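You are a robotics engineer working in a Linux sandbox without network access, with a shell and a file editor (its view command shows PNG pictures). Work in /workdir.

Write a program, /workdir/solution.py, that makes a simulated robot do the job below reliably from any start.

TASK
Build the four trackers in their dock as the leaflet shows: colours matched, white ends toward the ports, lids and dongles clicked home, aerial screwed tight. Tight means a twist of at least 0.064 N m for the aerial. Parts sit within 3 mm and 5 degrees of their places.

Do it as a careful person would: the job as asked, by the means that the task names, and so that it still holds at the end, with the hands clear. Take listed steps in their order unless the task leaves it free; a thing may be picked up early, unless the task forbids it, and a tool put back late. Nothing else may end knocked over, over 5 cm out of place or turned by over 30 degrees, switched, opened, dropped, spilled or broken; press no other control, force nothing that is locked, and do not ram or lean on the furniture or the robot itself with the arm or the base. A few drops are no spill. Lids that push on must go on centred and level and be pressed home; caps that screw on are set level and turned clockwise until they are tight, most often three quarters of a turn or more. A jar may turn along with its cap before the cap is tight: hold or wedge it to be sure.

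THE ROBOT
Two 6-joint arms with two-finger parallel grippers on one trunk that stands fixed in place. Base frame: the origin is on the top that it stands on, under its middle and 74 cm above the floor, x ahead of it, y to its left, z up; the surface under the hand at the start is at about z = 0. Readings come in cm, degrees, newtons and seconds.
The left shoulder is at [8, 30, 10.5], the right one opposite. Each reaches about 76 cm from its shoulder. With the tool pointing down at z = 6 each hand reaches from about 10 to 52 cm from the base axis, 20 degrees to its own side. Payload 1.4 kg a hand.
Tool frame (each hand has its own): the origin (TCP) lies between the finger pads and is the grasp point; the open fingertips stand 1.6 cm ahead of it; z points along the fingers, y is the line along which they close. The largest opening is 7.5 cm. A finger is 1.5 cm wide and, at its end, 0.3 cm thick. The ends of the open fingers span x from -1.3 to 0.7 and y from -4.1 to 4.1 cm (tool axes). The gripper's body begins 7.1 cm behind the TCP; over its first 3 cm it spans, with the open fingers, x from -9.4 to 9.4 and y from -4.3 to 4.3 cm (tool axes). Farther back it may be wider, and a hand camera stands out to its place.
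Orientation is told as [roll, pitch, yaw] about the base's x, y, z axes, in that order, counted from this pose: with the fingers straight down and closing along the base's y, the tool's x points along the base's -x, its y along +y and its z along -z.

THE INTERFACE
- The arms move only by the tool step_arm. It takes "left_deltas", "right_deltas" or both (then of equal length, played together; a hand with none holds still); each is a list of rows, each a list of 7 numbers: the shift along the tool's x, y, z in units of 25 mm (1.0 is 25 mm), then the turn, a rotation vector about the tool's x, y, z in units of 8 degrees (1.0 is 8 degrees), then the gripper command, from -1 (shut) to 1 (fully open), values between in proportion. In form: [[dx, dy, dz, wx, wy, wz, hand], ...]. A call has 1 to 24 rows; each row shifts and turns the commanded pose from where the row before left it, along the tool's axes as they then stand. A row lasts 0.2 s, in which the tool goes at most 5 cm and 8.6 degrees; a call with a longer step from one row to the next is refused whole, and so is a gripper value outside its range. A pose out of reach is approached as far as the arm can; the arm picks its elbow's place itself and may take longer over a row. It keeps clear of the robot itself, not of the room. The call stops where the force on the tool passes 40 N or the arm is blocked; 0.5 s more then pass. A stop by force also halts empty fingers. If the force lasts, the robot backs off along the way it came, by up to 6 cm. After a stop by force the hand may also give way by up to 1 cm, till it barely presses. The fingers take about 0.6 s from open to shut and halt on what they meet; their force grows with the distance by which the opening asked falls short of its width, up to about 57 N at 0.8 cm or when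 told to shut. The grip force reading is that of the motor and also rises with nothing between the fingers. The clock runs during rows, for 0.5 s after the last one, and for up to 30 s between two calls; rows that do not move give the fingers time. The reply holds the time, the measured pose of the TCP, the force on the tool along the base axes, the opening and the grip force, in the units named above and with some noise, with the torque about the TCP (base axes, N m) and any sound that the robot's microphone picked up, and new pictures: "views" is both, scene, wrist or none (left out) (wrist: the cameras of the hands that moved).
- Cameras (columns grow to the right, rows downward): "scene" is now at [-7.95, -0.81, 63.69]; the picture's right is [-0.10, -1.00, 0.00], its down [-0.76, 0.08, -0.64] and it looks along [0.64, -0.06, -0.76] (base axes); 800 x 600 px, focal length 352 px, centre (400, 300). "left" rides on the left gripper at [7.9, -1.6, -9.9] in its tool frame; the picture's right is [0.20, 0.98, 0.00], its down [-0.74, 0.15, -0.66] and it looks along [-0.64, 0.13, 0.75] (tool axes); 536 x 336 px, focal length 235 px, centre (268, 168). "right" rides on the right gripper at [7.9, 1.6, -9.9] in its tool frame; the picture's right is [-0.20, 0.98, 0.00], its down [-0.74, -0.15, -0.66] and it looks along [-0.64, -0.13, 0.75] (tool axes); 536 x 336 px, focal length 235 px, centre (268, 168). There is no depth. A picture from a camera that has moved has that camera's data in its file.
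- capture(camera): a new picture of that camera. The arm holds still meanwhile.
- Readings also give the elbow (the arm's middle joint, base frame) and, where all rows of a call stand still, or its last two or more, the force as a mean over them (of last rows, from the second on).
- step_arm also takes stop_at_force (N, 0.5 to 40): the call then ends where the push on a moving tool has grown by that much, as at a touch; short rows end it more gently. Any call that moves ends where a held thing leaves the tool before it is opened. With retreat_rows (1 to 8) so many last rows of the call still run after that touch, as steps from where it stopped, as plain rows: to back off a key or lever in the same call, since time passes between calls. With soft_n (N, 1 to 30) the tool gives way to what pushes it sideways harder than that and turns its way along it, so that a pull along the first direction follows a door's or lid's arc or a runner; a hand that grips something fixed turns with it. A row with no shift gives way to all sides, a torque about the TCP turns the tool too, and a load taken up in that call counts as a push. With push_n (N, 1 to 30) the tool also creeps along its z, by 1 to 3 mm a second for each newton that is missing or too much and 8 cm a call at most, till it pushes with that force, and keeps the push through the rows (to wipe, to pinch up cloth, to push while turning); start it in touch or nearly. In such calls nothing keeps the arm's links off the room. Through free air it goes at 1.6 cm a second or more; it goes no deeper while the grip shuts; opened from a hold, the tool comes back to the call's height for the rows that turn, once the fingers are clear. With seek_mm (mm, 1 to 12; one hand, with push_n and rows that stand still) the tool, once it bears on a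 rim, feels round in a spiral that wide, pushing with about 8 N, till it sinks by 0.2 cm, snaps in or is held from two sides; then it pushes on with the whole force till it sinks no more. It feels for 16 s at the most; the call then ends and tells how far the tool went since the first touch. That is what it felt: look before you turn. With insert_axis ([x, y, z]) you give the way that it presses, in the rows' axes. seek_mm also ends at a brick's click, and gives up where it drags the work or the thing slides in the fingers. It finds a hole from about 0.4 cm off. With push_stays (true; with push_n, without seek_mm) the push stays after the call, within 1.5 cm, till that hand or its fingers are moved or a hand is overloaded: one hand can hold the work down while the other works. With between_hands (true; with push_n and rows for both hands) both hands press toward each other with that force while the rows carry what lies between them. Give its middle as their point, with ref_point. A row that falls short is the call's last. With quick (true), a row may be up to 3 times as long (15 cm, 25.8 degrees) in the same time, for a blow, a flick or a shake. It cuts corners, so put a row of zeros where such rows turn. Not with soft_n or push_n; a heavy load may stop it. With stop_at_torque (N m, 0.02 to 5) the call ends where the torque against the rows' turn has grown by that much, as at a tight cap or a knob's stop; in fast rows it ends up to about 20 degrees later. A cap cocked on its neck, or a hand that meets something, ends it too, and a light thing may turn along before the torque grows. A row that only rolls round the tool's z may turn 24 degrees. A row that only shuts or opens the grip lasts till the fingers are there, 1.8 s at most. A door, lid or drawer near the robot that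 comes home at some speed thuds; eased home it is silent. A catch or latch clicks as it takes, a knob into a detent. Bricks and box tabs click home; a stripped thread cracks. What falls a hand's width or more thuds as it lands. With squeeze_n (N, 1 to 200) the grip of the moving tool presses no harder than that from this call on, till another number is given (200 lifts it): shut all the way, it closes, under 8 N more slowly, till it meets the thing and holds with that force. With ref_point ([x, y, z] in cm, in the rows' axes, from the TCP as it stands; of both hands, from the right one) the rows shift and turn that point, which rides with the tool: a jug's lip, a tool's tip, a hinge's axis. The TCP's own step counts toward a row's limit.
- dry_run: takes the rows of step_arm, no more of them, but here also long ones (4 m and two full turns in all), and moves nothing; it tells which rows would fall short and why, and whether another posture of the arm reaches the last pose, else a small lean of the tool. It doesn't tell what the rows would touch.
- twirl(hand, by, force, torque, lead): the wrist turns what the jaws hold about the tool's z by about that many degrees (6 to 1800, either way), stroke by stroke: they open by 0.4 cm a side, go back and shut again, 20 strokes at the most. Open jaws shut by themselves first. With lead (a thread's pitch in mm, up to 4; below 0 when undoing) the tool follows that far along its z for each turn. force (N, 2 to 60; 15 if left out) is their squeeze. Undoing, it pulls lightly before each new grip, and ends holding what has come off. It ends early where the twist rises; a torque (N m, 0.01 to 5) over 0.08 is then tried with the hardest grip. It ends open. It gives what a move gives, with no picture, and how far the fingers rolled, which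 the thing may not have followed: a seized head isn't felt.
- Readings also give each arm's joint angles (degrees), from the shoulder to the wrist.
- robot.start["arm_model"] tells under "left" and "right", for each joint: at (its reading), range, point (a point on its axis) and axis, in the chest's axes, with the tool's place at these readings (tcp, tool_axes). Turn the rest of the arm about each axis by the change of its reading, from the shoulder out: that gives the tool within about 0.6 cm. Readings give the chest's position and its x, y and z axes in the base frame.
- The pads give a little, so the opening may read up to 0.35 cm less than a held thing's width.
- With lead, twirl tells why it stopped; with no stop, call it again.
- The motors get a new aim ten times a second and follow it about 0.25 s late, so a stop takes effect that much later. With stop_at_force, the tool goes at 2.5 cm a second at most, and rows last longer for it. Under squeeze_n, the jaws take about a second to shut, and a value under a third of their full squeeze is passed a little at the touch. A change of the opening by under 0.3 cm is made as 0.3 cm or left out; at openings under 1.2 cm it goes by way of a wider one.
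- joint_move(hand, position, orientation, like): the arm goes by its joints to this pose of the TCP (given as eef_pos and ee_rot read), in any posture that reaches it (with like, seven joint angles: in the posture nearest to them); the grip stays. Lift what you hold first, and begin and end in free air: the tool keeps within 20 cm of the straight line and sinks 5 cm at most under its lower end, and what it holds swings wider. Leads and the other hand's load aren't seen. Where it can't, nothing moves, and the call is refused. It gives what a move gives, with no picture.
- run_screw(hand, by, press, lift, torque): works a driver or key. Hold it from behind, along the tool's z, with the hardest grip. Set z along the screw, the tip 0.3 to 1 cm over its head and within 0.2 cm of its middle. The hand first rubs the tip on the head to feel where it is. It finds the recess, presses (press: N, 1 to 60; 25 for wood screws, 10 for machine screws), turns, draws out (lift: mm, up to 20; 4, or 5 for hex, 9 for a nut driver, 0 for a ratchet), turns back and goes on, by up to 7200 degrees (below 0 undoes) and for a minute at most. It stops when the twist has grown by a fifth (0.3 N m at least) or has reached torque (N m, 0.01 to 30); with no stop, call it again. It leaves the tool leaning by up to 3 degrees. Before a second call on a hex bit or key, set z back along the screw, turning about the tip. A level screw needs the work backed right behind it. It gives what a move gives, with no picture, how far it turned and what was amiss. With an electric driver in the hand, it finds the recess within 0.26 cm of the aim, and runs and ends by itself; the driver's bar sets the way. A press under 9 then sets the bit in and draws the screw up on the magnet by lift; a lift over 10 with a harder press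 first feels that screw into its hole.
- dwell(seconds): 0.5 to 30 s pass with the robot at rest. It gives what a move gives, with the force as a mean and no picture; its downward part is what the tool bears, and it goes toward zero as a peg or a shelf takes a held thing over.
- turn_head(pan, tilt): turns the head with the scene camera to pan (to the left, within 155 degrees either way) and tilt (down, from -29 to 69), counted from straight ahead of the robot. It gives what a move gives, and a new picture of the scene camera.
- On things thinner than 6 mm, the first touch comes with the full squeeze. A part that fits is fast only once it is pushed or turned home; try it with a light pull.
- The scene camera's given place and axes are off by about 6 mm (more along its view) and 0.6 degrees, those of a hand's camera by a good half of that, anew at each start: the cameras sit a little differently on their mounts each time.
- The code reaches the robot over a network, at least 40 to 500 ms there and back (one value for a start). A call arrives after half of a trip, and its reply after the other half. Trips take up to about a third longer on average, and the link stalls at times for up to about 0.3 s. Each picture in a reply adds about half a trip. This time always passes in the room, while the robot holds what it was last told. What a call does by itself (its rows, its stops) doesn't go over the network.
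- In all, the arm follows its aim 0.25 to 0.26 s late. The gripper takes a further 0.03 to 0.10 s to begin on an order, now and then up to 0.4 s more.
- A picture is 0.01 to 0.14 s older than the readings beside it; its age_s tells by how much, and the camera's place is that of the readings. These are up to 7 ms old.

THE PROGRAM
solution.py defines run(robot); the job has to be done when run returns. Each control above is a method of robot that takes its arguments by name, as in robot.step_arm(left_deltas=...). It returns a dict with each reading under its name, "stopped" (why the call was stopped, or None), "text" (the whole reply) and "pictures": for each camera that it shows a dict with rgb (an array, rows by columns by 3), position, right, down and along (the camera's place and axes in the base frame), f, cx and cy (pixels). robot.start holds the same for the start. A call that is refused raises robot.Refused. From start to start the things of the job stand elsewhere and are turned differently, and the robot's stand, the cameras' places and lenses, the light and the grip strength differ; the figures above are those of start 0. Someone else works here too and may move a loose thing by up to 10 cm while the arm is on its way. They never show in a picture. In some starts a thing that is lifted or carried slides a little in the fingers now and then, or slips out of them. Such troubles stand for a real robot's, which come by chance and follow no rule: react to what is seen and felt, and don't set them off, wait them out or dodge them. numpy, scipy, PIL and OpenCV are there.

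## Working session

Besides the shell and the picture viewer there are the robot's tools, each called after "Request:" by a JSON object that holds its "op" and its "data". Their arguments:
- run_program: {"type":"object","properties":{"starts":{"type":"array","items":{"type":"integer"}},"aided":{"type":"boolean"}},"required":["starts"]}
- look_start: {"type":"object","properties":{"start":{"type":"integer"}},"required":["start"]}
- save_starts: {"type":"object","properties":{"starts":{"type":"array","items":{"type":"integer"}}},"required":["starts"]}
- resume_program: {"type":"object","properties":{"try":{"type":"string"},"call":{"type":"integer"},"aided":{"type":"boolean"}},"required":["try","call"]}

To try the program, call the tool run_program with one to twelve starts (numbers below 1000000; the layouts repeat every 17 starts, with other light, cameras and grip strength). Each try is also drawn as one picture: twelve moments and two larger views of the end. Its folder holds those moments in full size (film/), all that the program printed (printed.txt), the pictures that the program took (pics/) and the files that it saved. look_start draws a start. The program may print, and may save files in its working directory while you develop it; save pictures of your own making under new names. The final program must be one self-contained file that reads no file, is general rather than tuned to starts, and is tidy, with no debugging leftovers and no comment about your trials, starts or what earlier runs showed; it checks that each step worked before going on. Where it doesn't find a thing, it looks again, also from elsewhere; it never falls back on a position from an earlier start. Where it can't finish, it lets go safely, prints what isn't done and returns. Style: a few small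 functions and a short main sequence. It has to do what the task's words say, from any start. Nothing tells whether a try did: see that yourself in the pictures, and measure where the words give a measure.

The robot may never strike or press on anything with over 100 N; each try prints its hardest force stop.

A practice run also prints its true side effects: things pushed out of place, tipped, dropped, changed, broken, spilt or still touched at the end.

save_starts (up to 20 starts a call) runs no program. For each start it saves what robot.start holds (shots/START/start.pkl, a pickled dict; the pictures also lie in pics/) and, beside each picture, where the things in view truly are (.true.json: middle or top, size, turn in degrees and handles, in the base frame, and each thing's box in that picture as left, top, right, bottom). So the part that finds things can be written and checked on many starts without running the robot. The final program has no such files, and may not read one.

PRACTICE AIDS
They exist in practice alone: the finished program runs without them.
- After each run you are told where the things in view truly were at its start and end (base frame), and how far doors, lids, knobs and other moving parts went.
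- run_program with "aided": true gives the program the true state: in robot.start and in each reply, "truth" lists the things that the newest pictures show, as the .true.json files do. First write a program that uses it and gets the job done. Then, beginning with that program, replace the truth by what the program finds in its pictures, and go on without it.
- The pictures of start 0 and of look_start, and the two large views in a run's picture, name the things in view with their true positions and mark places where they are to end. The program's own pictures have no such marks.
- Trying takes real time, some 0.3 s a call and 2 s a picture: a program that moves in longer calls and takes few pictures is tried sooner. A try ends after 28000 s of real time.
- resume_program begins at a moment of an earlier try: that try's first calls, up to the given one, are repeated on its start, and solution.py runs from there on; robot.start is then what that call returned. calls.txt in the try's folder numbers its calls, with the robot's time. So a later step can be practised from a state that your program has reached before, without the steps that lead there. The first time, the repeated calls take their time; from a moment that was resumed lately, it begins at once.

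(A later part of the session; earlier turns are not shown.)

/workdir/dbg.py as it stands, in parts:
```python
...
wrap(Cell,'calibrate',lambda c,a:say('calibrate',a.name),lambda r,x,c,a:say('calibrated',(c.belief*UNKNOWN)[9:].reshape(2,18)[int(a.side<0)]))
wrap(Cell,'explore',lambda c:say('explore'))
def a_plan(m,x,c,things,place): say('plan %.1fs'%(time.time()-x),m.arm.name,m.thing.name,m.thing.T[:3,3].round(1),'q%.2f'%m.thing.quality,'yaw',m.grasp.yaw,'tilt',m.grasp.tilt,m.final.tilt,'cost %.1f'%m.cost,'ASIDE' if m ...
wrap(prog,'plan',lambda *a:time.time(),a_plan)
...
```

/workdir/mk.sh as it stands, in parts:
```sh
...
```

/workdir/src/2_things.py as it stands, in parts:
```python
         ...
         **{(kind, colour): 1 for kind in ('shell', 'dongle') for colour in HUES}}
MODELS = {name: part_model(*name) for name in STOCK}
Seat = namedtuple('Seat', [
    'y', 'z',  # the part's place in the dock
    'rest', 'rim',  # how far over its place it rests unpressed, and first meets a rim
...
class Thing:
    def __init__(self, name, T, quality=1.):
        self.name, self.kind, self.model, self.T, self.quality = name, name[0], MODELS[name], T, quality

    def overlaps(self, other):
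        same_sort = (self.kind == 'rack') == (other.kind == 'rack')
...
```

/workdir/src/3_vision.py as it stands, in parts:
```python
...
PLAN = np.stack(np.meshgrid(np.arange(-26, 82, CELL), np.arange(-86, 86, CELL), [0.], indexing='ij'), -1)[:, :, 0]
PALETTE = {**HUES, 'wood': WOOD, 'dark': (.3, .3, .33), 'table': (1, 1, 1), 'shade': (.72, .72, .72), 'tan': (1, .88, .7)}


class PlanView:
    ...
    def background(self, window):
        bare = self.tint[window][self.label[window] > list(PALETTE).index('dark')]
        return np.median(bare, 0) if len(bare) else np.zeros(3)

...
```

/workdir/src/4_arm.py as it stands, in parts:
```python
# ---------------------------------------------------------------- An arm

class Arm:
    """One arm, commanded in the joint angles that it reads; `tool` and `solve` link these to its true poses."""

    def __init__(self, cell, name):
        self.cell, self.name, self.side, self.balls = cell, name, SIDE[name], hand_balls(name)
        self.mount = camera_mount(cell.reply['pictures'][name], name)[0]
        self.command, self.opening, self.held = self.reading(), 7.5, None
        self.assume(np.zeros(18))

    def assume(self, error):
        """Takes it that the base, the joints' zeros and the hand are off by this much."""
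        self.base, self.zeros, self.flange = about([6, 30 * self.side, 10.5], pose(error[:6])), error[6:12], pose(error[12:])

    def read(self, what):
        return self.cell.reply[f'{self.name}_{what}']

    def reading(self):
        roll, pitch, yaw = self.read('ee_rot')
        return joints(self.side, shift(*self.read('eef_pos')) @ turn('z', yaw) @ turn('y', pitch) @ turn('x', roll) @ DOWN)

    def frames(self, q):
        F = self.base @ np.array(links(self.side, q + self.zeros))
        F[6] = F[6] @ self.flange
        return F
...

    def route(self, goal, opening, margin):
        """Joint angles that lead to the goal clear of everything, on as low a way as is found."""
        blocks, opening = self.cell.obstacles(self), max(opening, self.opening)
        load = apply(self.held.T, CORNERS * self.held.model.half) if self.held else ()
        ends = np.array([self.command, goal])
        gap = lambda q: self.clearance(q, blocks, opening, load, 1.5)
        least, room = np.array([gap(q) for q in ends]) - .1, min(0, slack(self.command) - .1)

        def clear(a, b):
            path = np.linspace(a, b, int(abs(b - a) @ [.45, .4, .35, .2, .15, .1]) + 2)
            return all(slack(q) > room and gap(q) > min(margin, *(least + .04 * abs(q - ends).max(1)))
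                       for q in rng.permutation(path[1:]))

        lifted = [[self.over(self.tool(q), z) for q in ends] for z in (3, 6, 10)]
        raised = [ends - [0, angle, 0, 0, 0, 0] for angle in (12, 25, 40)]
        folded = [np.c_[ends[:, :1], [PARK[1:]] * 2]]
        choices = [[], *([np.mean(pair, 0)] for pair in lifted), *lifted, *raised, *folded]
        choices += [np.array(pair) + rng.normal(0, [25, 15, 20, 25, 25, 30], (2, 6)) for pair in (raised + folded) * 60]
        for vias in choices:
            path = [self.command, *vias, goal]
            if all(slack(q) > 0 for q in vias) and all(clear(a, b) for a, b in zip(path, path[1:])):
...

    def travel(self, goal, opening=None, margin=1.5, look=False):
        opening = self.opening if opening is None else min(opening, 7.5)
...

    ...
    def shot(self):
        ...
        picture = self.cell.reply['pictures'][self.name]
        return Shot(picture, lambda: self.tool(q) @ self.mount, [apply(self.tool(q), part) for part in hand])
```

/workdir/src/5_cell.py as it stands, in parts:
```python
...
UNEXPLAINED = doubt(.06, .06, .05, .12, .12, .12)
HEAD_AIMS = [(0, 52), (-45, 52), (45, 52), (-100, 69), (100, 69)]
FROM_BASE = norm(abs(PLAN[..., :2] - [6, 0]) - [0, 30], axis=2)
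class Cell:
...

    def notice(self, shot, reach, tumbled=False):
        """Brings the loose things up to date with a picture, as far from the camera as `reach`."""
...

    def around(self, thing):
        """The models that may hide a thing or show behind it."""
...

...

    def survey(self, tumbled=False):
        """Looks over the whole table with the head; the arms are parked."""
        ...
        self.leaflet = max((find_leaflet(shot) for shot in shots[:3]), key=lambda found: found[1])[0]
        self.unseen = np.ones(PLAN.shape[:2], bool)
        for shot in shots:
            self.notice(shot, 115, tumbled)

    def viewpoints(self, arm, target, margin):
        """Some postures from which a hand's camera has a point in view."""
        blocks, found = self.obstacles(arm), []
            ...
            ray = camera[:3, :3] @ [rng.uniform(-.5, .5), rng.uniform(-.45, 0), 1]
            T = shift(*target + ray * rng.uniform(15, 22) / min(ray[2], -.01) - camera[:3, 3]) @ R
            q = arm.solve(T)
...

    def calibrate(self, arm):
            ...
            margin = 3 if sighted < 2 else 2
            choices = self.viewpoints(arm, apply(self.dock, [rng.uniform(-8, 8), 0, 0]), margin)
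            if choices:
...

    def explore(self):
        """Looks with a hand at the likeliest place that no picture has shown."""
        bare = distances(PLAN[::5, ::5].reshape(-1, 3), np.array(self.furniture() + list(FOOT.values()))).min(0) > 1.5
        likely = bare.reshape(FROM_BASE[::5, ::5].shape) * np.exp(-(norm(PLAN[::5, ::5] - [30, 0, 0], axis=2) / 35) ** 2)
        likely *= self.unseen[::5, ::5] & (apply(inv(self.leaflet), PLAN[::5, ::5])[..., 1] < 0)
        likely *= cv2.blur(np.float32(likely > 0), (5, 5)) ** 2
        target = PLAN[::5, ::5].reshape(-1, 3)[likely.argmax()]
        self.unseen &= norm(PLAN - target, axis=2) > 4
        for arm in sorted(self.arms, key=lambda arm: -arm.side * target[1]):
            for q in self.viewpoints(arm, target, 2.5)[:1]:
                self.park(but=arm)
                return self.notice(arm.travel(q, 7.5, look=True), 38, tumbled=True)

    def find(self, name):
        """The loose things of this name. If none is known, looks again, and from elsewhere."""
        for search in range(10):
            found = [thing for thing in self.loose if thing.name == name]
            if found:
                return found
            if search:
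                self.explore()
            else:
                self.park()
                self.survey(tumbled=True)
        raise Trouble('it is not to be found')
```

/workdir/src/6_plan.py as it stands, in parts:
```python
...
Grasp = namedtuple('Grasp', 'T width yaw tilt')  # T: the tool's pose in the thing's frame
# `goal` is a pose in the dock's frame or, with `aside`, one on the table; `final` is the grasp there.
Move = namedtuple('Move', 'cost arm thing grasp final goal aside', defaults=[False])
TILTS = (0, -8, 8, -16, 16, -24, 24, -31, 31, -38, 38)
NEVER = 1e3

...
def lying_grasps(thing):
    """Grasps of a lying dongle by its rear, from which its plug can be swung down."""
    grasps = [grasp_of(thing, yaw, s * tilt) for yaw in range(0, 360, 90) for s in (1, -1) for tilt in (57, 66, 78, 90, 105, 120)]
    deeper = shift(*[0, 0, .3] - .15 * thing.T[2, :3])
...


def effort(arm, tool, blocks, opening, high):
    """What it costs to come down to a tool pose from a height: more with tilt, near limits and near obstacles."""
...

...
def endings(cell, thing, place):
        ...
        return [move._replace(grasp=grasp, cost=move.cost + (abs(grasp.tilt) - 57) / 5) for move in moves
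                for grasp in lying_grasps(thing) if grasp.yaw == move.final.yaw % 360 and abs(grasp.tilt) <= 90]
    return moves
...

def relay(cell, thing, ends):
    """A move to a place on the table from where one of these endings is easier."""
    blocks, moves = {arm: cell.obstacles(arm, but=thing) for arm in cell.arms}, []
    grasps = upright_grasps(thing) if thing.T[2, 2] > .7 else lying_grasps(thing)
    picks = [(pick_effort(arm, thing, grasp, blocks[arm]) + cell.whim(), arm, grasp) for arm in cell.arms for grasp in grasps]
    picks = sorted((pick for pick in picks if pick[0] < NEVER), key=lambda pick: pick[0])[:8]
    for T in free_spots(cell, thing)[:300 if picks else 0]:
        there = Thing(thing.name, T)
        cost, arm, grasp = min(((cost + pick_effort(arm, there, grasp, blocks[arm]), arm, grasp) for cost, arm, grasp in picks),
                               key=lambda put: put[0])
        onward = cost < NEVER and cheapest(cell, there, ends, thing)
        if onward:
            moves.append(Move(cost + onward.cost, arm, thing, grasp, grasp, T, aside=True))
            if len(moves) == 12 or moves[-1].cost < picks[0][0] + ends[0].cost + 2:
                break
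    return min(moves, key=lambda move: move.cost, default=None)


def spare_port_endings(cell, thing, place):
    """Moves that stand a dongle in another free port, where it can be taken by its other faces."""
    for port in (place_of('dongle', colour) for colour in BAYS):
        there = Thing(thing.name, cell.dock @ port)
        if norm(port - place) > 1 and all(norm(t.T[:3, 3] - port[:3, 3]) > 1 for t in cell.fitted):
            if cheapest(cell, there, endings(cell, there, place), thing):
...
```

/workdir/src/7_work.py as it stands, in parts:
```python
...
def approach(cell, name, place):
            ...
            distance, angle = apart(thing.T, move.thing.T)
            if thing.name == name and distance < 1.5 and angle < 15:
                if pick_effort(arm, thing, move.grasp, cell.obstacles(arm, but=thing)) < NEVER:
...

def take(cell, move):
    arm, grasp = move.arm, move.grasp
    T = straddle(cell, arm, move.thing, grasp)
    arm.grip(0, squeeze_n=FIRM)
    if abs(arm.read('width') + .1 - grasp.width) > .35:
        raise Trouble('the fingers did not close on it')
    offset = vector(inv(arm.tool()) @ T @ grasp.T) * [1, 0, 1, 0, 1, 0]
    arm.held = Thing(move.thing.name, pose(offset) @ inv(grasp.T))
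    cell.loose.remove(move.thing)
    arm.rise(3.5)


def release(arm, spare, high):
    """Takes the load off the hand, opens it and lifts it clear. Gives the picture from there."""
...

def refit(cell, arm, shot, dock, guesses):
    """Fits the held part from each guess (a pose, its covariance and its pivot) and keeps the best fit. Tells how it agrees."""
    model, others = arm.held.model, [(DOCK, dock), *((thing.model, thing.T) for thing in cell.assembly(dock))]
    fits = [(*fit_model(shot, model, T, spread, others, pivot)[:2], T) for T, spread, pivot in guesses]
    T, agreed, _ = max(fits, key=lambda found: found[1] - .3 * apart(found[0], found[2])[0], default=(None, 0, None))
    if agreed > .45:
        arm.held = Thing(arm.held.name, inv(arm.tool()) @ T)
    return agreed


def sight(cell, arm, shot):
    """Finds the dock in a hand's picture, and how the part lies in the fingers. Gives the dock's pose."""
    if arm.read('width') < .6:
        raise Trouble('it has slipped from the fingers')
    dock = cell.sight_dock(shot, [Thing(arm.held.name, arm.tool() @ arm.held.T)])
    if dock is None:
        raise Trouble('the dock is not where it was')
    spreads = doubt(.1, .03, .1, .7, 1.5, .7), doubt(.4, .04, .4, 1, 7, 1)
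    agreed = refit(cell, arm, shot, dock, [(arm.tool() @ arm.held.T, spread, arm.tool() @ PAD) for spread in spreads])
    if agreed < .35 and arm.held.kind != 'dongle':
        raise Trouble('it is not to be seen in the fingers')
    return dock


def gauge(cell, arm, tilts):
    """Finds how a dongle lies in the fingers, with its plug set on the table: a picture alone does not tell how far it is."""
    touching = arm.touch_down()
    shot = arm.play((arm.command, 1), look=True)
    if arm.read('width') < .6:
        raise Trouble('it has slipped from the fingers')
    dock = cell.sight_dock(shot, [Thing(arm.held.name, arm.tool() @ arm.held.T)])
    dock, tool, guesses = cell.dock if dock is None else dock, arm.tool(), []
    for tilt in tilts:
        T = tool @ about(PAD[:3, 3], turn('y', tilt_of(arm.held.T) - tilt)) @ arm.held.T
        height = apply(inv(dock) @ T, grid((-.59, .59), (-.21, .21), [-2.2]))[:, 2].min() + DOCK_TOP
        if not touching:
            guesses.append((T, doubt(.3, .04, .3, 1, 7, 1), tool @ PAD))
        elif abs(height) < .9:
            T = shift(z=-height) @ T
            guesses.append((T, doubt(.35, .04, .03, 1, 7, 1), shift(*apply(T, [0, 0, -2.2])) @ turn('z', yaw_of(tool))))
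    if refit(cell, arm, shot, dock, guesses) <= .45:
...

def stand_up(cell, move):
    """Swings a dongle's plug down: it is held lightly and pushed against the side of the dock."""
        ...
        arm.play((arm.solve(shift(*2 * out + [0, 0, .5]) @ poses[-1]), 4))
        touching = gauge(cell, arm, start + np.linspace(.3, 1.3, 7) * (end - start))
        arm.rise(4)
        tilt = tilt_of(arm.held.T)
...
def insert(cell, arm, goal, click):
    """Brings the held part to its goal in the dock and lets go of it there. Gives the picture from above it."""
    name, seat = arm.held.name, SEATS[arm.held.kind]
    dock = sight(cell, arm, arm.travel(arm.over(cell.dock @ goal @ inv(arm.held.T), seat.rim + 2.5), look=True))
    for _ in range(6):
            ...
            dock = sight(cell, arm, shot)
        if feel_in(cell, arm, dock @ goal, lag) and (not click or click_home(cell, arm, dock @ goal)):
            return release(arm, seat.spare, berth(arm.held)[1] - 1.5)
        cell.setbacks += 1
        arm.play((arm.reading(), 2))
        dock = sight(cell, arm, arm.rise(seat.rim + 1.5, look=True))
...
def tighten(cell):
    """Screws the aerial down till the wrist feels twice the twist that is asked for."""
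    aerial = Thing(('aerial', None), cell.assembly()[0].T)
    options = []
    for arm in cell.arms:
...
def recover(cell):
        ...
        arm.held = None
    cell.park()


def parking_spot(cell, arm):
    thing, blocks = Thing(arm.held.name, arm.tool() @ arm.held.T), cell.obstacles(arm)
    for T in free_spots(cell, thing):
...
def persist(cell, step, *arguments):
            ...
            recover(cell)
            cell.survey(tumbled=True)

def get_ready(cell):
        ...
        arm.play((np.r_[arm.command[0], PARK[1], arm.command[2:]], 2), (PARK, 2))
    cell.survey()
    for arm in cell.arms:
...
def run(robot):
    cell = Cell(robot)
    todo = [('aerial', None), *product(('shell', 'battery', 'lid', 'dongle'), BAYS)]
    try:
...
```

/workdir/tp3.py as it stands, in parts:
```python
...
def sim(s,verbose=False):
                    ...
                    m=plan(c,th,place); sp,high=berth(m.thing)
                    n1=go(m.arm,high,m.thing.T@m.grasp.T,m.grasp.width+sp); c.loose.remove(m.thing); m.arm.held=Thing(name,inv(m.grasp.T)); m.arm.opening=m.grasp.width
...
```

View /workdir/v/a.png

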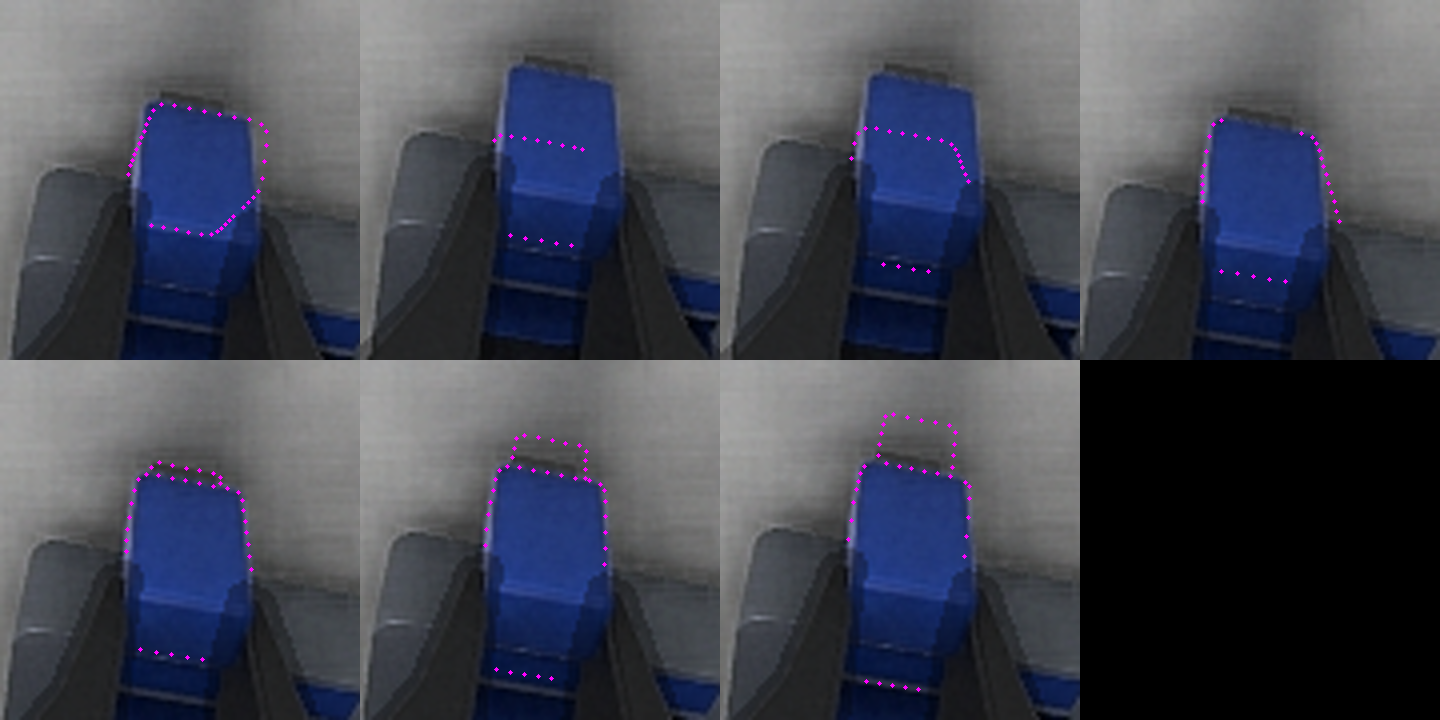

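```bash
cd /workdir; python3 - <<'E'
import re
def sub(f,a,b,n=1):
    s=open('src/'+f).read(); assert s.count(a)>=1,(f,a); assert n!=1 or s.count(a)==1,(f,a,s.count(a)); open('src/'+f,'w').write(s.replace(a,b))
def between(f,a,b,new):
    s=open('src/'+f).read(); i=s.index(a); j=s.index(b,i) if b else len(s); open('src/'+f,'w').write(s[:i]+new+s[j:])
open('ed.py','w').write('''def sub(f,a,b,n=1):
    s=open('/workdir/src/'+f).read(); assert s.count(a)>=1,(f,a); assert n!=1 or s.count(a)==1,(f,a,s.count(a)); open('/workdir/src/'+f,'w').write(s.replace(a,b))
def between(f,a,b,new):
    s=open('/workdir/src/'+f).read(); i=s.index(a); j=s.index(b,i) if b else len(s); open('/workdir/src/'+f,'w').write(s[:i]+new+s[j:])
G,TH,V,A,C,P,W='1_geometry.py','2_things.py','3_vision.py','4_arm.py','5_cell.py','6_plan.py','7_work.py'
''')
from ed import *
# routing
sub(A,'''# ---------------------------------------------------------------- An arm

''','''# ---------------------------------------------------------------- An arm

SWEEP = np.array([.45, .4, .35, .2, .15, .1])  # about how far a degree of each joint moves the hand


def wander(ends, clear):
    """A way between two postures: random branches grow from both till they meet, then corners are cut."""
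    trees = [[[q]] for q in ends]
    nearest = lambda tree, q: tree[norm((np.array([path[-1] for path in tree]) - q) * SWEEP, axis=1).argmin()]
    for n in range(4000):
        aim = np.average([*ends, [ends[n % 2][0], *PARK[1:]]], 0, rng.random(3) ** 2) + rng.normal(0, [25, 30, 30, 35, 30, 35])
        path = nearest(trees[n % 2], aim)
        step = path[-1] + (aim - path[-1]) * min(1, rng.uniform(2, 14) / norm((aim - path[-1]) * SWEEP))
        if clear(path[-1], step):
            trees[n % 2].append(path + [step])
            other = nearest(trees[1 - n % 2], step)
            if clear(step, other[-1]):
                way = (path + [step] + other[::-1])[::1 - n % 2 * 2]
                for i in range(len(way)):
                    del way[i + 1:next((j for j in range(len(way) - 1, i + 1, -1) if clear(way[i], way[j])), 0)]
                return way
    raise Trouble('an arm found no clear way')


''')
between(A,'    def route(self','    def travel(','''    def route(self, goal, opening, margin):
        """Joint angles that lead to the goal clear of everything, on as low a way as is found."""
        blocks, ends = self.cell.obstacles(self), np.array([self.command, goal])
        load = apply(self.held.T, CORNERS * self.held.model.half) if self.held else ()
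        gap = lambda q: self.clearance(q, blocks, opening, load, 1.5)
        least, room = np.array([gap(q) for q in ends]) - .1, min(0, slack(self.command) - .1)

        def clear(a, b):
            return all(slack(q) > room and gap(q) > min(margin, *(least + .04 * abs(q - ends).max(1)))
                       for q in rng.permutation(np.linspace(a, b, int(abs(b - a) @ SWEEP) + 2)))

        lifted = [[self.over(self.tool(q), z) for q in ends] for z in (3, 6, 10)]
        raised = [ends - [0, angle, 0, 0, 0, 0] for angle in (12, 25, 40)]
        for vias in [[], *([np.mean(pair, 0)] for pair in lifted), *lifted, *raised, np.c_[ends[:, :1], [PARK[1:]] * 2]]:
            path = [self.command, *vias, goal]
            if all(slack(q) > 0 for q in vias) and all(clear(a, b) for a, b in zip(path, path[1:])):
                return path[1:]
        return wander(ends, clear)[1:]

''')
sub(A,'''        return Shot(picture, lambda: self.tool(q) @ self.mount, [apply(self.tool(q), part) for part in hand])''',
'''        hidden = [apply(self.tool(q), part) for part in hand] + [outline(self.limbs(q)[0])]
        return Shot(picture, lambda: self.tool(q) @ self.mount, hidden)''')
# looking
between(C,'    def notice(self','    def around(','''    def notice(self, shot, reach):
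        """Brings the loose things up to date with a picture, as far as `reach`. Only a close look rules a thing out."""
        eye, fresh = shot.T[:3, 3], []
        for thing in list(self.loose):
            distance = norm(thing.T[:3, 3] - eye)
            if distance < reach and shot.shows(apply(thing.T, thing.model.points)) > .75:
                again = recognise(shot, thing.name, thing.T, doubt(.7, .7, .15, 1, 1, 3), self.around(thing))
                if again.quality > .55:
                    self.loose.remove(thing)
                    fresh.append(again)
                elif distance < 40:
                    thing.quality = min(.6 * thing.quality, 2 * again.quality)
        hidden = [outline(b) for b in self.furniture()[:2]] + [apply(t.T, CORNERS * t.model.half) for t in self.assembly()]
        region = (norm(PLAN - eye, axis=2) < reach) & (FROM_BASE < 72) & (apply(inv(self.leaflet), PLAN)[..., 1] < 20)
        view = PlanView(shot, 1, hidden + self.body(), region)
        self.cover = np.where(view.free & (self.cover <= 0), np.where(view.label >= BARE, 1, -1), self.cover)
        fresh += find_things(view, fresh + [thing for thing in self.loose if thing.quality > SURE], self.setbacks > 0)
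        ranked, self.loose = sorted(fresh + self.loose, key=lambda thing: -thing.quality - .2 * (thing in fresh)), []
        for thing in ranked:
            if thing.quality > (.3 if self.lacks(thing.name) else SURE) and not any(map(thing.overlaps, self.loose)):
                self.loose.append(thing)

    def lacks(self, name, quality=0):
        return sum(thing.name == name and thing.quality > quality for thing in self.loose + self.fitted) < STOCK[name]

''')
sub(C,'''    def survey(self, tumbled=False):''','''    def survey(self):''')
sub(C,'''        self.unseen = np.ones(PLAN.shape[:2], bool)
        for shot in shots:
            self.notice(shot, 115, tumbled)
''','''        self.cover = np.zeros(PLAN.shape[:2], np.float32)  # 1: bare table, -1: something else, 0: not in any picture
        for shot in shots:
            self.notice(shot, 115)
        if self.lacks(AERIAL) and not self.setbacks:
            self.loose += [Thing(AERIAL, thing.T @ SOCKET, .5) for thing in self.loose if thing.kind == 'rack']
''')
sub(C,'def viewpoints(self, arm, target, margin):','def viewpoints(self, arm, target, margin, height):')
sub(C,'"""Some postures from which a hand\'s camera has a point in view."""','"""Some postures from which a hand\'s camera has a point in view, from about this far above."""')
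sub(C,'rng.uniform(15, 22) /','rng.uniform(.8, 1.2) * height /')
sub(C,'0, 0]), margin)','0, 0]), margin, 18.5)')
between(C,'    def explore(self',None,'''    def explore(self):
        """Looks with a hand at a doubtful thing, or else at the likeliest place that no picture has explained."""
        points, cover = PLAN[::5, ::5], self.cover[::5, ::5]
        known = self.furniture() + list(FOOT.values()) + [b for thing in self.loose for b in thing.blocks()]
        likely = (distances(points.reshape(-1, 3), np.array(known)).min(0) > 2.5).reshape(cover.shape) & (cover <= 0)
        likely = cv2.blur(np.float32(likely & (FROM_BASE[::5, ::5] < 62)), (4, 4)) * (apply(inv(self.leaflet), points)[..., 1] < 10)
        table = cv2.GaussianBlur(cover, (0, 0), 7) / (cv2.GaussianBlur(abs(cover), (0, 0), 7) + .03)
        likely *= np.exp(4 * table - (norm(points - [30, 0, 0], axis=2) / 60) ** 2)
        doubtful = [t.T[:3, 3] for t in self.loose if t.quality <= SURE and self.lacks(t.name, SURE) and not t.visited]
        target = doubtful[0] if doubtful else points.reshape(-1, 3)[likely.argmax()]
        self.cover[norm(PLAN - target, axis=2) < 4] = 1
        for thing in self.loose:
            thing.visited |= norm(thing.T[:3, 3] - target) < 1
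        for arm in sorted(self.arms, key=lambda arm: -arm.side * target[1]):
            for q in self.viewpoints(arm, target, 4, 24)[:1]:
                self.park(but=arm)
                return self.notice(arm.travel(q, 7.5, 2.5, look=True), 42)

    def take_stock(self):
        """Looks for all that the head has not made out."""
        for _ in range(8):
            if any(self.lacks(name, SURE) for name in STOCK):
                self.explore()

    def find(self, name):
        """The loose things of this name. If none is known, looks again, and from elsewhere."""
        for search in range(12):
            found = [thing for thing in self.loose if thing.name == name]
            if found:
                return found
            if search:
                self.explore()
            else:
                self.park()
                self.survey()
        raise Trouble('it is not to be found')

''')
sub(C,"HEAD_AIMS =","SURE = .6  # the quality from which a sighting is trusted\nHEAD_AIMS =")
sub(TH,"""MODELS = {name: part_model(*name) for name in STOCK}
""","""MODELS = {name: part_model(*name) for name in STOCK}
AERIAL, SOCKET = ('aerial', None), shift(2.65, 0, 3.95)  # where it stands in the rack
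""")
sub(TH,"self.T, self.quality = name, name[0], MODELS[name], T, quality\n","self.T, self.quality = name, name[0], MODELS[name], T, quality\n        self.visited = False\n")
sub(V,"""'tan': (1, .88, .7)}
""","""'tan': (1, .88, .7)}
BARE = list(PALETTE).index('table')  # this colour and those after it are the table's
""")
sub(V,"self.label[window] > list(PALETTE).index('dark')]","self.label[window] >= BARE]")
sub(W,"cell.survey(tumbled=True)","cell.survey()")
sub(W,"""    cell.park()
    cell.survey()

""","""    cell.park()
    cell.survey()
    persist(cell, Cell.take_stock)

""")
sub(W,"aerial = Thing(('aerial', None), cell.assembly()[0].T)\n    options = []","aerial, options = cell.assembly()[0], []")
sub(W,"todo = [('aerial', None), *product","todo = [AERIAL, *product")
sub(W,"if thing.name == name and distance < 1.5 and angle < 15:","if thing.name == name and distance < 1.5 and angle < 15 and thing.quality > .55:")
# grasps
sub(P,'''def effort(arm''','''def side_grasps(thing):
    """Grasps by the middle of a thing that does not stand upright."""
    foot = inv(levelled(thing))
    half = abs(foot[:3, :3].T) @ thing.model.half
    return [Grasp(foot @ shift(z=.35 + .55 * abs(np.sin(np.radians(tilt)))) @ turn('z', yaw) @ DOWN @ turn('y', tilt) @ inv(TIP),
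                  2 * half[int(yaw % 180 == 0)], yaw, tilt) for yaw in range(0, 360, 90) for tilt in TILTS]


def slanted(thing, grasp, skew, lean):
    """A grasp turned about the vertical and leant along the way that it closes; the fingers square the thing again."""
    tool, (a, b) = thing.T @ grasp.T, np.radians([abs(skew), abs(lean)])
    width = (grasp.width + 2.3 * np.sin(a) + np.sin(b)) / np.cos(a)
    tips = shift(*apply(tool, TIP[:3, 3])) @ turn('z', np.degrees(np.arctan2(-tool[0, 1], tool[1, 1])))
    slant = tips @ shift(z=np.sin(b) * width / 2) @ turn('z', skew) @ turn('x', lean) @ inv(tips)
    return grasp._replace(T=inv(thing.T) @ slant @ tool, width=width)


def effort(arm''')
between(P,'def relay(','def spare_port','''def relay(cell, thing, ends):
    """A move to a place on the table from where one of these endings is easier."""
    blocks, picks, moves = {arm: cell.obstacles(arm, but=thing) for arm in cell.arms}, [], []
    for skew, lean in SLANTS:
        penalty = abs(skew) / 3 + abs(lean)
        if all(pick.cost > penalty + 8 for pick in picks):
            for arm, square in product(cell.arms, upright_grasps(thing) if thing.T[2, 2] > .7 else side_grasps(thing)):
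                grasp = slanted(thing, square, skew, lean)
                cost = penalty + pick_effort(arm, thing, grasp, blocks[arm]) + cell.whim()
                picks += [Move(cost, arm, thing, grasp, square, None, aside=True)] * bool(cost < NEVER and grasp.width < 6.4)
    picks = sorted(picks, key=lambda pick: pick.cost)[:8]
    for T in free_spots(cell, thing)[:300 if picks else 0]:
        there = Thing(thing.name, T)
        cost, i = min((pick.cost + pick_effort(pick.arm, there, pick.final, blocks[pick.arm]), i) for i, pick in enumerate(picks))
        onward = cost < NEVER and cheapest(cell, there, ends, thing)
        if onward:
            moves.append(picks[i]._replace(cost=cost + onward.cost, goal=T))
            if len(moves) == 12 or moves[-1].cost < picks[0].cost + ends[0].cost + 2:
                break
    return min(moves, key=lambda move: move.cost, default=None)


''')
sub(P,"NEVER = 1e3","SLANTS = list(product((0, -11, 11, -22, 22), (0, -9, 9)))\nNEVER = 1e3")
sub(P,"# `goal` is a pose in the dock's frame or, with `aside`, one on the table; `final` is the grasp there.","# `goal` is a pose in the dock's frame or, with `aside`, one on the table; `final` is what the grasp has become by then.")
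sub(P,"for tilt in (57, 66, 78, 90, 105, 120)]","for tilt in (57, 66, 78, 90)]")
sub(P," if grasp.yaw == move.final.yaw % 360 and abs(grasp.tilt) <= 90]"," if grasp.yaw == move.final.yaw % 360]")
between(W,'def take(','def release(','''def take(cell, move):
    arm, grasp, square = move.arm, move.grasp, move.final if move.aside else move.grasp
    T = straddle(cell, arm, move.thing, grasp)
    arm.grip(0, squeeze_n=FIRM)
    if not square.width - .45 < arm.read('width') < grasp.width + .25:
        raise Trouble('the fingers did not close on it')
    offset = vector(inv(arm.tool()) @ T @ grasp.T) * [1, 0, 1, 0, 1, 0]
    arm.held = Thing(move.thing.name, pose(offset) @ inv(square.T))
    cell.loose.remove(move.thing)
    arm.rise(3.5)


''')
between(W,'def refit(','def stand_up(','''def refit(cell, arm, shot, dock, guesses):
    """Fits the held part from each guess (a pose, its covariance, its pivot and a handicap). Tells how well the best agrees."""
    model, others = arm.held.model, [(DOCK, dock), *((thing.model, thing.T) for thing in cell.assembly(dock))]
    fits = [(*fit_model(shot, model, T, spread, others, pivot)[:2], handicap) for T, spread, pivot, handicap in guesses]
    T, agreed, _ = max(fits, key=lambda found: found[1] - found[2], default=(None, 0, 0))
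    if agreed > .45:
        arm.held = Thing(arm.held.name, inv(arm.tool()) @ T)
    return agreed


def check_grip(arm):
    if arm.read('width') < .6:
        raise Trouble('it has slipped from the fingers')


def sight(cell, arm, shot):
    """Finds the dock in a hand's picture, and how the part lies in the fingers. Gives the dock's pose."""
    check_grip(arm)
    dock = cell.sight_dock(shot, [Thing(arm.held.name, arm.tool() @ arm.held.T)])
    if dock is None:
        raise Trouble('the dock is not where it was')
    T, pads = arm.tool() @ arm.held.T, arm.tool() @ PAD
    guesses = (T, doubt(.1, .03, .1, .7, 1.5, .7), pads, 0), (T, doubt(.4, .04, .4, 1, 7, 1), pads, .08)
    if refit(cell, arm, shot, dock, guesses) < .35 and arm.held.kind != 'dongle':
        raise Trouble('it is not to be seen in the fingers')
    return dock


def gauge(cell, arm, tilts, level):
    """Finds how a dongle lies in the fingers, by the level in the dock's frame that its plug stands on, if any.

    A picture alone does not tell well enough how far away it is.
    """
    shot = arm.play((arm.command, 1), look=True)
    check_grip(arm)
    dock = cell.sight_dock(shot, [Thing(arm.held.name, arm.tool() @ arm.held.T)])
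    dock, tool, guesses = cell.dock if dock is None else dock, arm.tool(), []
    for tilt in tilts:
        T = tool @ about(PAD[:3, 3], turn('y', tilt_of(arm.held.T) - tilt)) @ arm.held.T
        height = apply(inv(dock) @ T, grid((-.59, .59), (-.21, .21), [-2.2]))[:, 2].min()
        if level is None:
            guesses.append((T, doubt(.3, .04, .3, 1, 7, 1), tool @ PAD, 0))
        elif abs(height - level) < .9:
            T = shift(z=level - height) @ T
            plug = shift(*apply(T, [0, 0, -2.2])) @ turn('z', yaw_of(tool))
            guesses.append((T, doubt(.35, .04, .03, 1, 7, 1), plug, abs(height - level) / 8))
    return refit(cell, arm, shot, dock, guesses) > .45


''')
sub(W,'''        touching = gauge(cell, arm, start + np.linspace(.3, 1.3, 7) * (end - start))
''','''        touching = arm.touch_down()
        if not gauge(cell, arm, start + np.linspace(.3, 1.3, 10) * (end - start), -DOCK_TOP if touching else None):
            raise Trouble('it is not to be seen in the fingers')
''')
sub(W,'''        if feel_in(cell, arm, dock @ goal, lag) and (not click or click_home(cell, arm, dock @ goal)):
            return release(arm, seat.spare, berth(arm.held)[1] - 1.5)
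        cell.setbacks += 1
''','''        sunk = feel_in(cell, arm, dock @ goal, lag)
        if sunk and (not click or click_home(cell, arm, dock @ goal)):
            return release(arm, seat.spare, berth(arm.held)[1] - 1.5)
        if not sunk and arm.held.kind == 'dongle':
            gauge(cell, arm, tilt_of(arm.held.T) + np.arange(-14, 15, 7), 0)
        cell.setbacks += 1
''')
sub(W,"    name, seat = arm.held.name, SEATS[arm.held.kind]\n    dock = sight","    seat = SEATS[arm.held.kind]\n    dock = sight")
E
./mk.sh; sed -i 's/c.survey(tumbled=i>1)/c.survey()/' tv6.py; sed -i 's/c.loose.remove(m.thing); m.arm.held=Thing(name,inv(m.grasp.T))/c.loose.remove(m.thing); m.arm.held=Thing(name,inv((m.final if m.aside else m.grasp).T))/; s/^                    txt+=.%s%d%s(%.0f)./                    txt+="~"*bool(m.grasp.width>m.final.width+.01)\n&/' tp3.py
export OMP_NUM_THREADS=1; (python3 tp3.py 3 6 7 8 > v/p1.txt &  python3 tp3.py 9 10 15 16 > v/p2.txt; wait); cut -c1-420 v/p1.txt v/p2.txt
```

```text
3 21s r-38(14) | r-24(6) L38(22)+l-8(2) l0(0) r0(0) | r0(0) r0(0) r-8(2) L8(1)+r0(0) | r0(0) r0(0) r-8(1) r-16(5) | r66>0(5) ~R-38(35)+r66>0(5) r-90>0(7) r66>0(5) |
6 16s r-8(1) | r-16(2) L0(1)+r8(1) l-24(6) r0(0) | r0(0) r0(0) r-8(1) l-16(2) | r0(0) r0(0) r0(0) r-8(1) | r-78>0(6) R-8(7)+r66>0(5) R0(5)+r66>0(5) r78>-8(9) |
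7 15s r-24(6) | l-8(1) r0(0) r0(0) L0(0)+r0(0) | r0(0) l0(0) r8(1) r8(6) | r0(0) l0(0) r-8(1) r-16(2) | r-66>0(5) r78>0(6) R-31(16)+r78>0(6) r66>0(5) |
8 15s r0(0) | L0(0)+r0(0) r0(0) L-31(9)+r0(0) l0(4) | r0(0) r-8(1) r16(6) l-24(6) | r0(0) r0(0) r0(0) r8(1) | R0(6)+r66>0(5) r66>0(5) r-66>0(5) R-24(10)+r66>0(5) |
9 12s r0(0) | l0(1) l-8(1) ~L-8(12)+r0(0) l-24(8) | l0(0) l8(1) l-16(2) L0(1)+r0(0) | r0(0) r0(0) r-8(1) r-8(1) | R0(5)+r66>0(5) r-90>0(7) r78>0(5) r66>-8(5) |
10 10s r-8(1) | r-16(2) L0(0)+r0(0) r0(0) r0(0) | r0(0) r-8(1) r-8(2) l-24(6) | r0(0) r0(0) r0(0) r0(0) | absent r-66>0(5) R-24(11)+r66>0(5) r66>-8(5) |
15 11s r0(0) | r0(0) r0(0) r0(0) l-8(1) | r-8(1) r-16(3) r-24(6) l0(2) | r0(0) r0(0) r0(0) r-16(3) | r66>0(11)+r0(0) R-16(8)+r66>0(5) r-57>0(8) r66>0(5) |
16 10s r0(1) | r0(0) r-8(1) r0(0) l-16(2) | r0(1) r-8(1) l-24(6) l-8(4) | r0(0) r0(0) r0(0) r-31(11) | r66>0(5) r-66>0(5) r-90>0(7) R0(5)+r66>-8(5) |
```

```bash
cd /workdir; python3 - <<'E'
from ed import *
sub(W,"if not square.width - .45 < arm.read('width') < grasp.width + .25:","if not (.7 * square.width if move.aside else square.width - .45) < arm.read('width') < grasp.width + .25:")
s=open('dbg.py').read()
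s=s.replace("wrap(Cell,'explore',lambda c:say('explore'))","""def names(c): return ' '.join('%s%s:%.2f'%((t.name[1] or '')[:1],t.kind[:3],t.quality) for t in c.loose)
wrap(Cell,'explore',lambda c:say('explore; lacks',[n for n in STOCK if c.lacks(n,SURE)]),lambda r,x,c:say('explored',len(c.loose),names(c)))
def a_notice(r,x,c,shot,reach):
    if reach<50:
        say('notice',overlay(shot,[(t.model,t.T) for t in c.loose if norm(t.T[:3,3]-shot.T[:3,3])<reach],'notice'),'gone',[(t.name,t.T[:2,3].round()) for t in x if all(norm(t.T[:3,3]-u.T[:3,3])>2 or t.name!=u.name for u in c.loose)],'new',[(t.name,t.T[:2,3].round(),round(t.quality,2)) for t in c.loose if all(norm(t.T[:3,3]-u.T[:3,3])>2 or t.name!=u.name for u in x)])
wrap(Cell,'notice',lambda c,*a:list(c.loose),a_notice)
wrap(prog,'wander',lambda *a:time.time(),lambda r,x,*a:say('wander %.1fs'%(time.time()-x),np.round(r).tolist()))""")
s=s.replace("'ASIDE' if m.aside else '',","'ASIDE' if m.aside else '','SLANT' if m.grasp.width>m.final.width+.01 else '',")
open('dbg.py','w').write(s)
E
./mk.sh; export OMP_NUM_THREADS=1;  python3 tv6.py 0 1 2 3 4 5 6 7 8 > v/p1.txt & python3 tv6.py 9 10 11 12 13 14 15 16 > v/p2.txt; wait; cat v/p[12].txt | sed "s/, None//g; s/[\"']//g"
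```

```text
0 10 8 s minq 0.82 [MISS (lid) [14.7, -35.9], -1 (lid) []]
1 11 9 s minq 0.62 []
2 12 9 s minq 0.62 [yaw (battery) -26 q0.62, yaw (battery) 87 q0.62]
3 10 6 s minq 0.48 []
4 9 6 s minq 0.66 []
5 10 6 s minq 0.60 [MISS (lid) [8.9, -48.0], -1 (lid) [], -1 (dongle, blue) []]
6 9 8 s minq 0.53 [yaw (dongle, yellow) 179 q0.63]
7 13 8 s minq 0.50 [yaw (shell, red) 179 q0.60, yaw (dongle, yellow) -179 q0.65] minq 0.50 [yaw (shell, red) 179 q0.60]
8 8 6 s minq 0.68 [MISS (dongle, yellow) [13.8, -43.9], yaw (dongle, green) -177 q0.79, -1 (dongle, yellow) []] minq 0.67 [MISS (dongle, yellow) [13.8, -43.9], -1 (dongle, yellow) []]
9 8 7 s minq 0.64 []
10 11 8 s minq 0.50 [-1 (dongle, blue) []]
11 13 9 s minq 0.82 [MISS (battery) [17.6, 69.0], MISS (battery) [14.4, 41.9], -2 (battery) []]
12 10 7 s minq 0.50 [MISS (lid) [14.7, -42.8], MISS (lid) [61.4, -56.3], -2 (lid) []]
13 9 8 s minq 0.70 []
14 10 7 s minq 0.69 [MISS (dongle, green) [14.3, -40.0], -1 (dongle, green) []]
15 8 7 s minq 0.50 [MISS (dongle, red) [50.9, -66.5], MISS (dongle, green) [52.5, -52.9], -1 (dongle, red) [], -1 (dongle, green) []]
16 12 8 s minq 0.65 [MISS (lid) [61.4, -49.9], MISS (dongle, green) [12.9, -52.5], -1 (lid) [], -1 (dongle, green) []]
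```

Request:
{"op": "run_program", "data": {"starts": [207,209,215,219], "aided": true}}

```text
start 207: the program ran to its end; ended at 852 s after 241 calls; force stops 0; side effects: none; picture: runs/040_start207/film.png
truly, at the start (base frame, cm): charging dock middle [23.0, -9.8, 1.8], turned 50.0 degrees; red tracker shell middle [19.8, 22.8, 1.0], turned -179.0 degrees; battery middle [-1.2, 8.6, 0.8], turned -134.0 degrees; battery middle [14.2, 4.3, 0.8], turned 57.0 degrees; green tracker shell middle [8.2, 14.8, 1.0], turned 12.0 degrees; battery middle [20.1, 7.8, 0.8], turned 153.0 degrees; blue tracker shell middle [-6.5, -16.7, 1.0], turned 81.0 degrees; battery middle [25.6, 12.3, 0.8], turned 162.0 degrees; tracker lid middle [57.1, -24.8, 0.7], turned 118.0 degrees; tracker lid middle [27.7, -30.3, 0.7], turned -43.0 degrees; yellow dongle middle [66.6, -32.4, 0.7], turned 144.0 degrees; tracker lid middle [47.9, -16.1, 0.7], turned -117.0 degrees; green dongle middle [38.7, -35.7, 0.6], turned 115.0 degrees; tracker lid middle [39.0, -12.9, 0.7], turned -65.0 degrees; blue dongle middle [47.1, -33.9, 0.6], turned -74.0 degrees; aerial middle [66.7, -36.6, 4.9], turned 70.0 degrees
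truly, at the end (base frame, cm): charging dock middle [23.0, -9.7, 1.8], turned 50.0 degrees; battery middle [-1.2, 8.6, 0.8], turned -134.0 degrees; battery middle [14.2, 4.3, 0.8], turned 57.0 degrees; green tracker shell middle [8.2, 14.8, 1.0], turned 12.0 degrees; battery middle [20.1, 7.8, 0.8], turned 153.0 degrees; battery middle [25.6, 12.3, 0.8], turned 162.0 degrees; leaflet middle [52.4, 6.5, 13.3], turned -45.0 degrees
33 Trying again: no arm can bring it to its place.
78 Trying again: it does not go in.
170 Trying again: the left arm stopped: out of reach.
183 Trying again: the left arm stopped: out of reach.
197 Trying again: the left arm stopped: out of reach.
210 Trying again: the left arm stopped: out of reach.
224 Trying again: the left arm stopped: out of reach.
237 Stopped, because the left arm stopped: out of reach. Not done: green shell, blue shell, red battery, yellow battery, green battery, blue battery, red lid, yellow lid, green lid, blue lid, red dongle, yellow dongle, green dongle, blue dongle
calls 241 fitted 3 real 426s

start 209: the program ran to its end; ended at 1552 s after 472 calls; force stops 0; side effects: none; picture: runs/040_start209/film.png
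truly, at the start (base frame, cm): charging dock middle [37.5, -19.6, 1.8], turned -77.0 degrees; red tracker shell middle [39.7, 4.2, 1.0], turned 9.0 degrees; battery middle [31.3, 4.4, 0.8], turned 60.0 degrees; yellow tracker shell middle [12.2, -12.8, 1.0], turned -174.0 degrees; battery middle [35.5, 17.9, 0.8], turned 158.0 degrees; green tracker shell middle [39.4, 29.0, 1.0], turned -16.0 degrees; battery middle [50.5, 21.9, 0.8], turned 28.0 degrees; blue tracker shell middle [9.5, 14.7, 1.0], turned -146.0 degrees; battery middle [13.9, -0.9, 0.8], turned -32.0 degrees; tracker lid middle [19.1, -43.4, 0.7], turned 84.0 degrees; red dongle middle [49.5, -64.8, 0.6], turned 75.0 degrees; tracker lid middle [28.2, -44.3, 0.7], turned -89.0 degrees; yellow dongle middle [38.9, -46.0, 0.6], turned -104.0 degrees; tracker lid middle [20.0, -22.7, 0.7], turned -119.0 degrees; green dongle middle [48.7, -51.0, 0.6], turned -106.0 degrees; tracker lid middle [8.9, -48.0, 0.7], turned -119.0 degrees
truly, at the end (base frame, cm): charging dock middle [37.5, -19.6, 1.8], turned -77.0 degrees; red tracker shell middle [33.1, -9.9, 3.0], turned -77.0 degrees; battery middle [34.5, -16.6, 3.8], turned -77.0 degrees; yellow tracker shell middle [34.6, -16.6, 3.0], turned -77.0 degrees; battery middle [35.5, 17.9, 0.8], turned 158.0 degrees; green tracker shell middle [36.1, -23.4, 3.0], turned -77.0 degrees; battery middle [29.1, 0.4, 0.8], turned -30.0 degrees; blue tracker shell middle [37.7, -30.3, 3.0], turned -77.0 degrees; battery middle [35.9, -23.4, 3.8], turned -77.0 degrees; tracker lid middle [19.1, -43.4, 0.7], turned 84.0 degrees; red dongle middle [49.5, -64.8, 0.6], turned 75.0 degrees; tracker lid middle [28.2, -44.3, 0.7], turned -89.0 degrees; yellow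 dongle middle [38.9, -46.0, 0.6], turned -104.0 degrees; tracker lid middle [20.0, -22.7, 0.7], turned -119.0 degrees; leaflet middle [58.8, -21.1, 13.3], turned -91.0 degrees
192 Trying again: the left arm stopped: out of reach.
246 Trying again: it does not go in.
301 Trying again: it does not go in.
356 Trying again: it does not go in.
411 Trying again: it does not go in.
465 Stopped, because it does not go in. Not done: yellow battery, blue battery, red battery, green lid, yellow lid, blue lid, red lid, green dongle, yellow dongle, blue dongle, red dongle
calls 472 fitted 6 real 763s

start 215: the program ran to its end; ended at 1340 s after 498 calls; force stops 0; side effects: none; picture: runs/040_start215/film.png
truly, at the start (base frame, cm): charging dock middle [27.5, 25.0, 1.8], turned -5.0 degrees; red tracker shell middle [27.4, 4.9, 1.0], turned 19.0 degrees; yellow tracker shell middle [17.9, 54.0, 1.0], turned -128.0 degrees; battery middle [36.5, 40.6, 0.8], turned -55.0 degrees; green tracker shell middle [49.5, 54.4, 1.0], turned -63.0 degrees; battery middle [17.6, 69.0, 0.8], turned 61.0 degrees; battery middle [32.1, 64.3, 0.8], turned 50.0 degrees; tracker lid middle [40.2, -9.2, 0.7], turned -72.0 degrees; red dongle middle [13.4, -13.7, 0.6], turned 138.0 degrees; tracker lid middle [51.0, -30.4, 0.7], turned -4.0 degrees; yellow dongle middle [16.2, 6.6, 0.6], turned -14.0 degrees; tracker lid middle [44.4, 7.0, 0.7], turned 140.0 degrees; green dongle middle [18.1, -4.3, 0.6], turned -26.0 degrees; tracker lid middle [61.2, -16.3, 0.7], turned -102.0 degrees; blue dongle middle [11.2, 2.6, 0.6], turned -171.0 degrees; aerial middle [35.5, -21.5, 4.9], turned 0.0 degrees
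truly, at the end (base frame, cm): charging dock middle [27.5, 25.0, 1.8], turned -5.0 degrees; red tracker shell middle [16.9, 23.8, 3.0], turned -5.0 degrees; yellow tracker shell middle [23.9, 23.1, 3.0], turned -5.0 degrees; green tracker shell middle [30.8, 22.5, 3.0], turned -5.0 degrees; blue tracker shell middle [37.8, 21.9, 3.0], turned -5.0 degrees; tracker lid middle [23.9, 23.1, 4.3], turned -6.0 degrees; red dongle middle [17.5, 30.3, 3.8], turned -5.0 degrees; tracker lid middle [30.8, 22.5, 4.3], turned -5.0 degrees; yellow dongle middle [24.4, 29.6, 3.8], turned 175.0 degrees; tracker lid middle [16.9, 23.8, 4.3], turned -5.0 degrees; green dongle middle [31.4, 29.0, 3.8], turned 175.0 degrees; tracker lid middle [37.8, 21.9, 4.3], turned 175.0 degrees; blue dongle middle [38.4, 28.4, 3.8], turned 175.0 degrees; aerial middle [27.9, 29.3, 6.9], turned 132.0 degrees
317 Trying again: it is not under the hand.
calls 498 fitted 17 real 667s

start 219: the program ran to its end; ended at 1598 s after 482 calls; force stops 0; side effects: none; picture: runs/040_start219/film.png
truly, at the start (base frame, cm): charging dock middle [22.5, -23.9, 1.8], turned 107.0 degrees; red tracker shell middle [44.6, -11.3, 1.0], turned -87.0 degrees; battery middle [44.4, 26.4, 0.8], turned 120.0 degrees; yellow tracker shell middle [15.5, -0.8, 1.0], turned 111.0 degrees; battery middle [40.1, 8.6, 0.8], turned -136.0 degrees; green tracker shell middle [18.0, 9.5, 1.0], turned 53.0 degrees; battery middle [44.6, -1.8, 0.8], turned -153.0 degrees; blue tracker shell middle [31.6, 24.4, 1.0], turned 96.0 degrees; battery middle [28.1, 13.2, 0.8], turned 7.0 degrees; tracker lid middle [38.3, -25.3, 0.7], turned -87.0 degrees; red dongle middle [50.9, -66.5, 0.6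], turned 175.0 degrees; tracker lid middle [40.2, -67.2, 0.7], turned 171.0 degrees; yellow dongle middle [43.6, -35.6, 0.6], turned -129.0 degrees; tracker lid middle [38.1, -43.2, 0.7], turned 99.0 degrees; green dongle middle [52.5, -52.9, 0.6], turned 12.0 degrees; tracker lid middle [37.5, -51.8, 0.7], turned -160.0 degrees
truly, at the end (base frame, cm): charging dock middle [22.5, -23.9, 1.8], turned 107.0 degrees; red tracker shell middle [27.5, -33.3, 3.0], turned 107.0 degrees; battery middle [44.4, 26.4, 0.8], turned 120.0 degrees; yellow tracker shell middle [25.6, -26.7, 3.0], turned 107.0 degrees; battery middle [26.6, 0.6, 0.8], turned 150.0 degrees; green tracker shell middle [23.6, -20.0, 3.0], turned 107.0 degrees; blue tracker shell middle [21.6, -13.3, 3.0], turned 106.0 degrees; tracker lid middle [38.3, -25.3, 0.7], turned -87.0 degrees; tracker lid middle [40.2, -67.2, 0.7], turned 171.0 degrees; tracker lid middle [38.1, -43.2, 0.7], turned 99.0 degrees; tracker lid middle [37.5, -51.8, 0.7], turned -160.0 degrees; blue dongle middle [29.7, -65.5, 0.6], turned -138.0 degrees; leaflet middle [60.4, -21.5, 13.3], turned -94.0 degrees
117 Trying again: the right arm stopped: stopped in row 4 (right hand): the held thing left the tool; the commanded pose is now the measured one.
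199 Trying again: it does not go in.
254 Trying again: it does not go in.
309 Trying again: it does not go in.
364 Trying again: it does not go in.
419 Trying again: it does not go in.
475 Stopped, because it does not go in. Not done: green battery, red battery, blue battery, yellow lid, green lid, red lid, blue lid, yellow dongle, green dongle, red dongle, blue dongle
calls 482 fitted 6 real 798s
```

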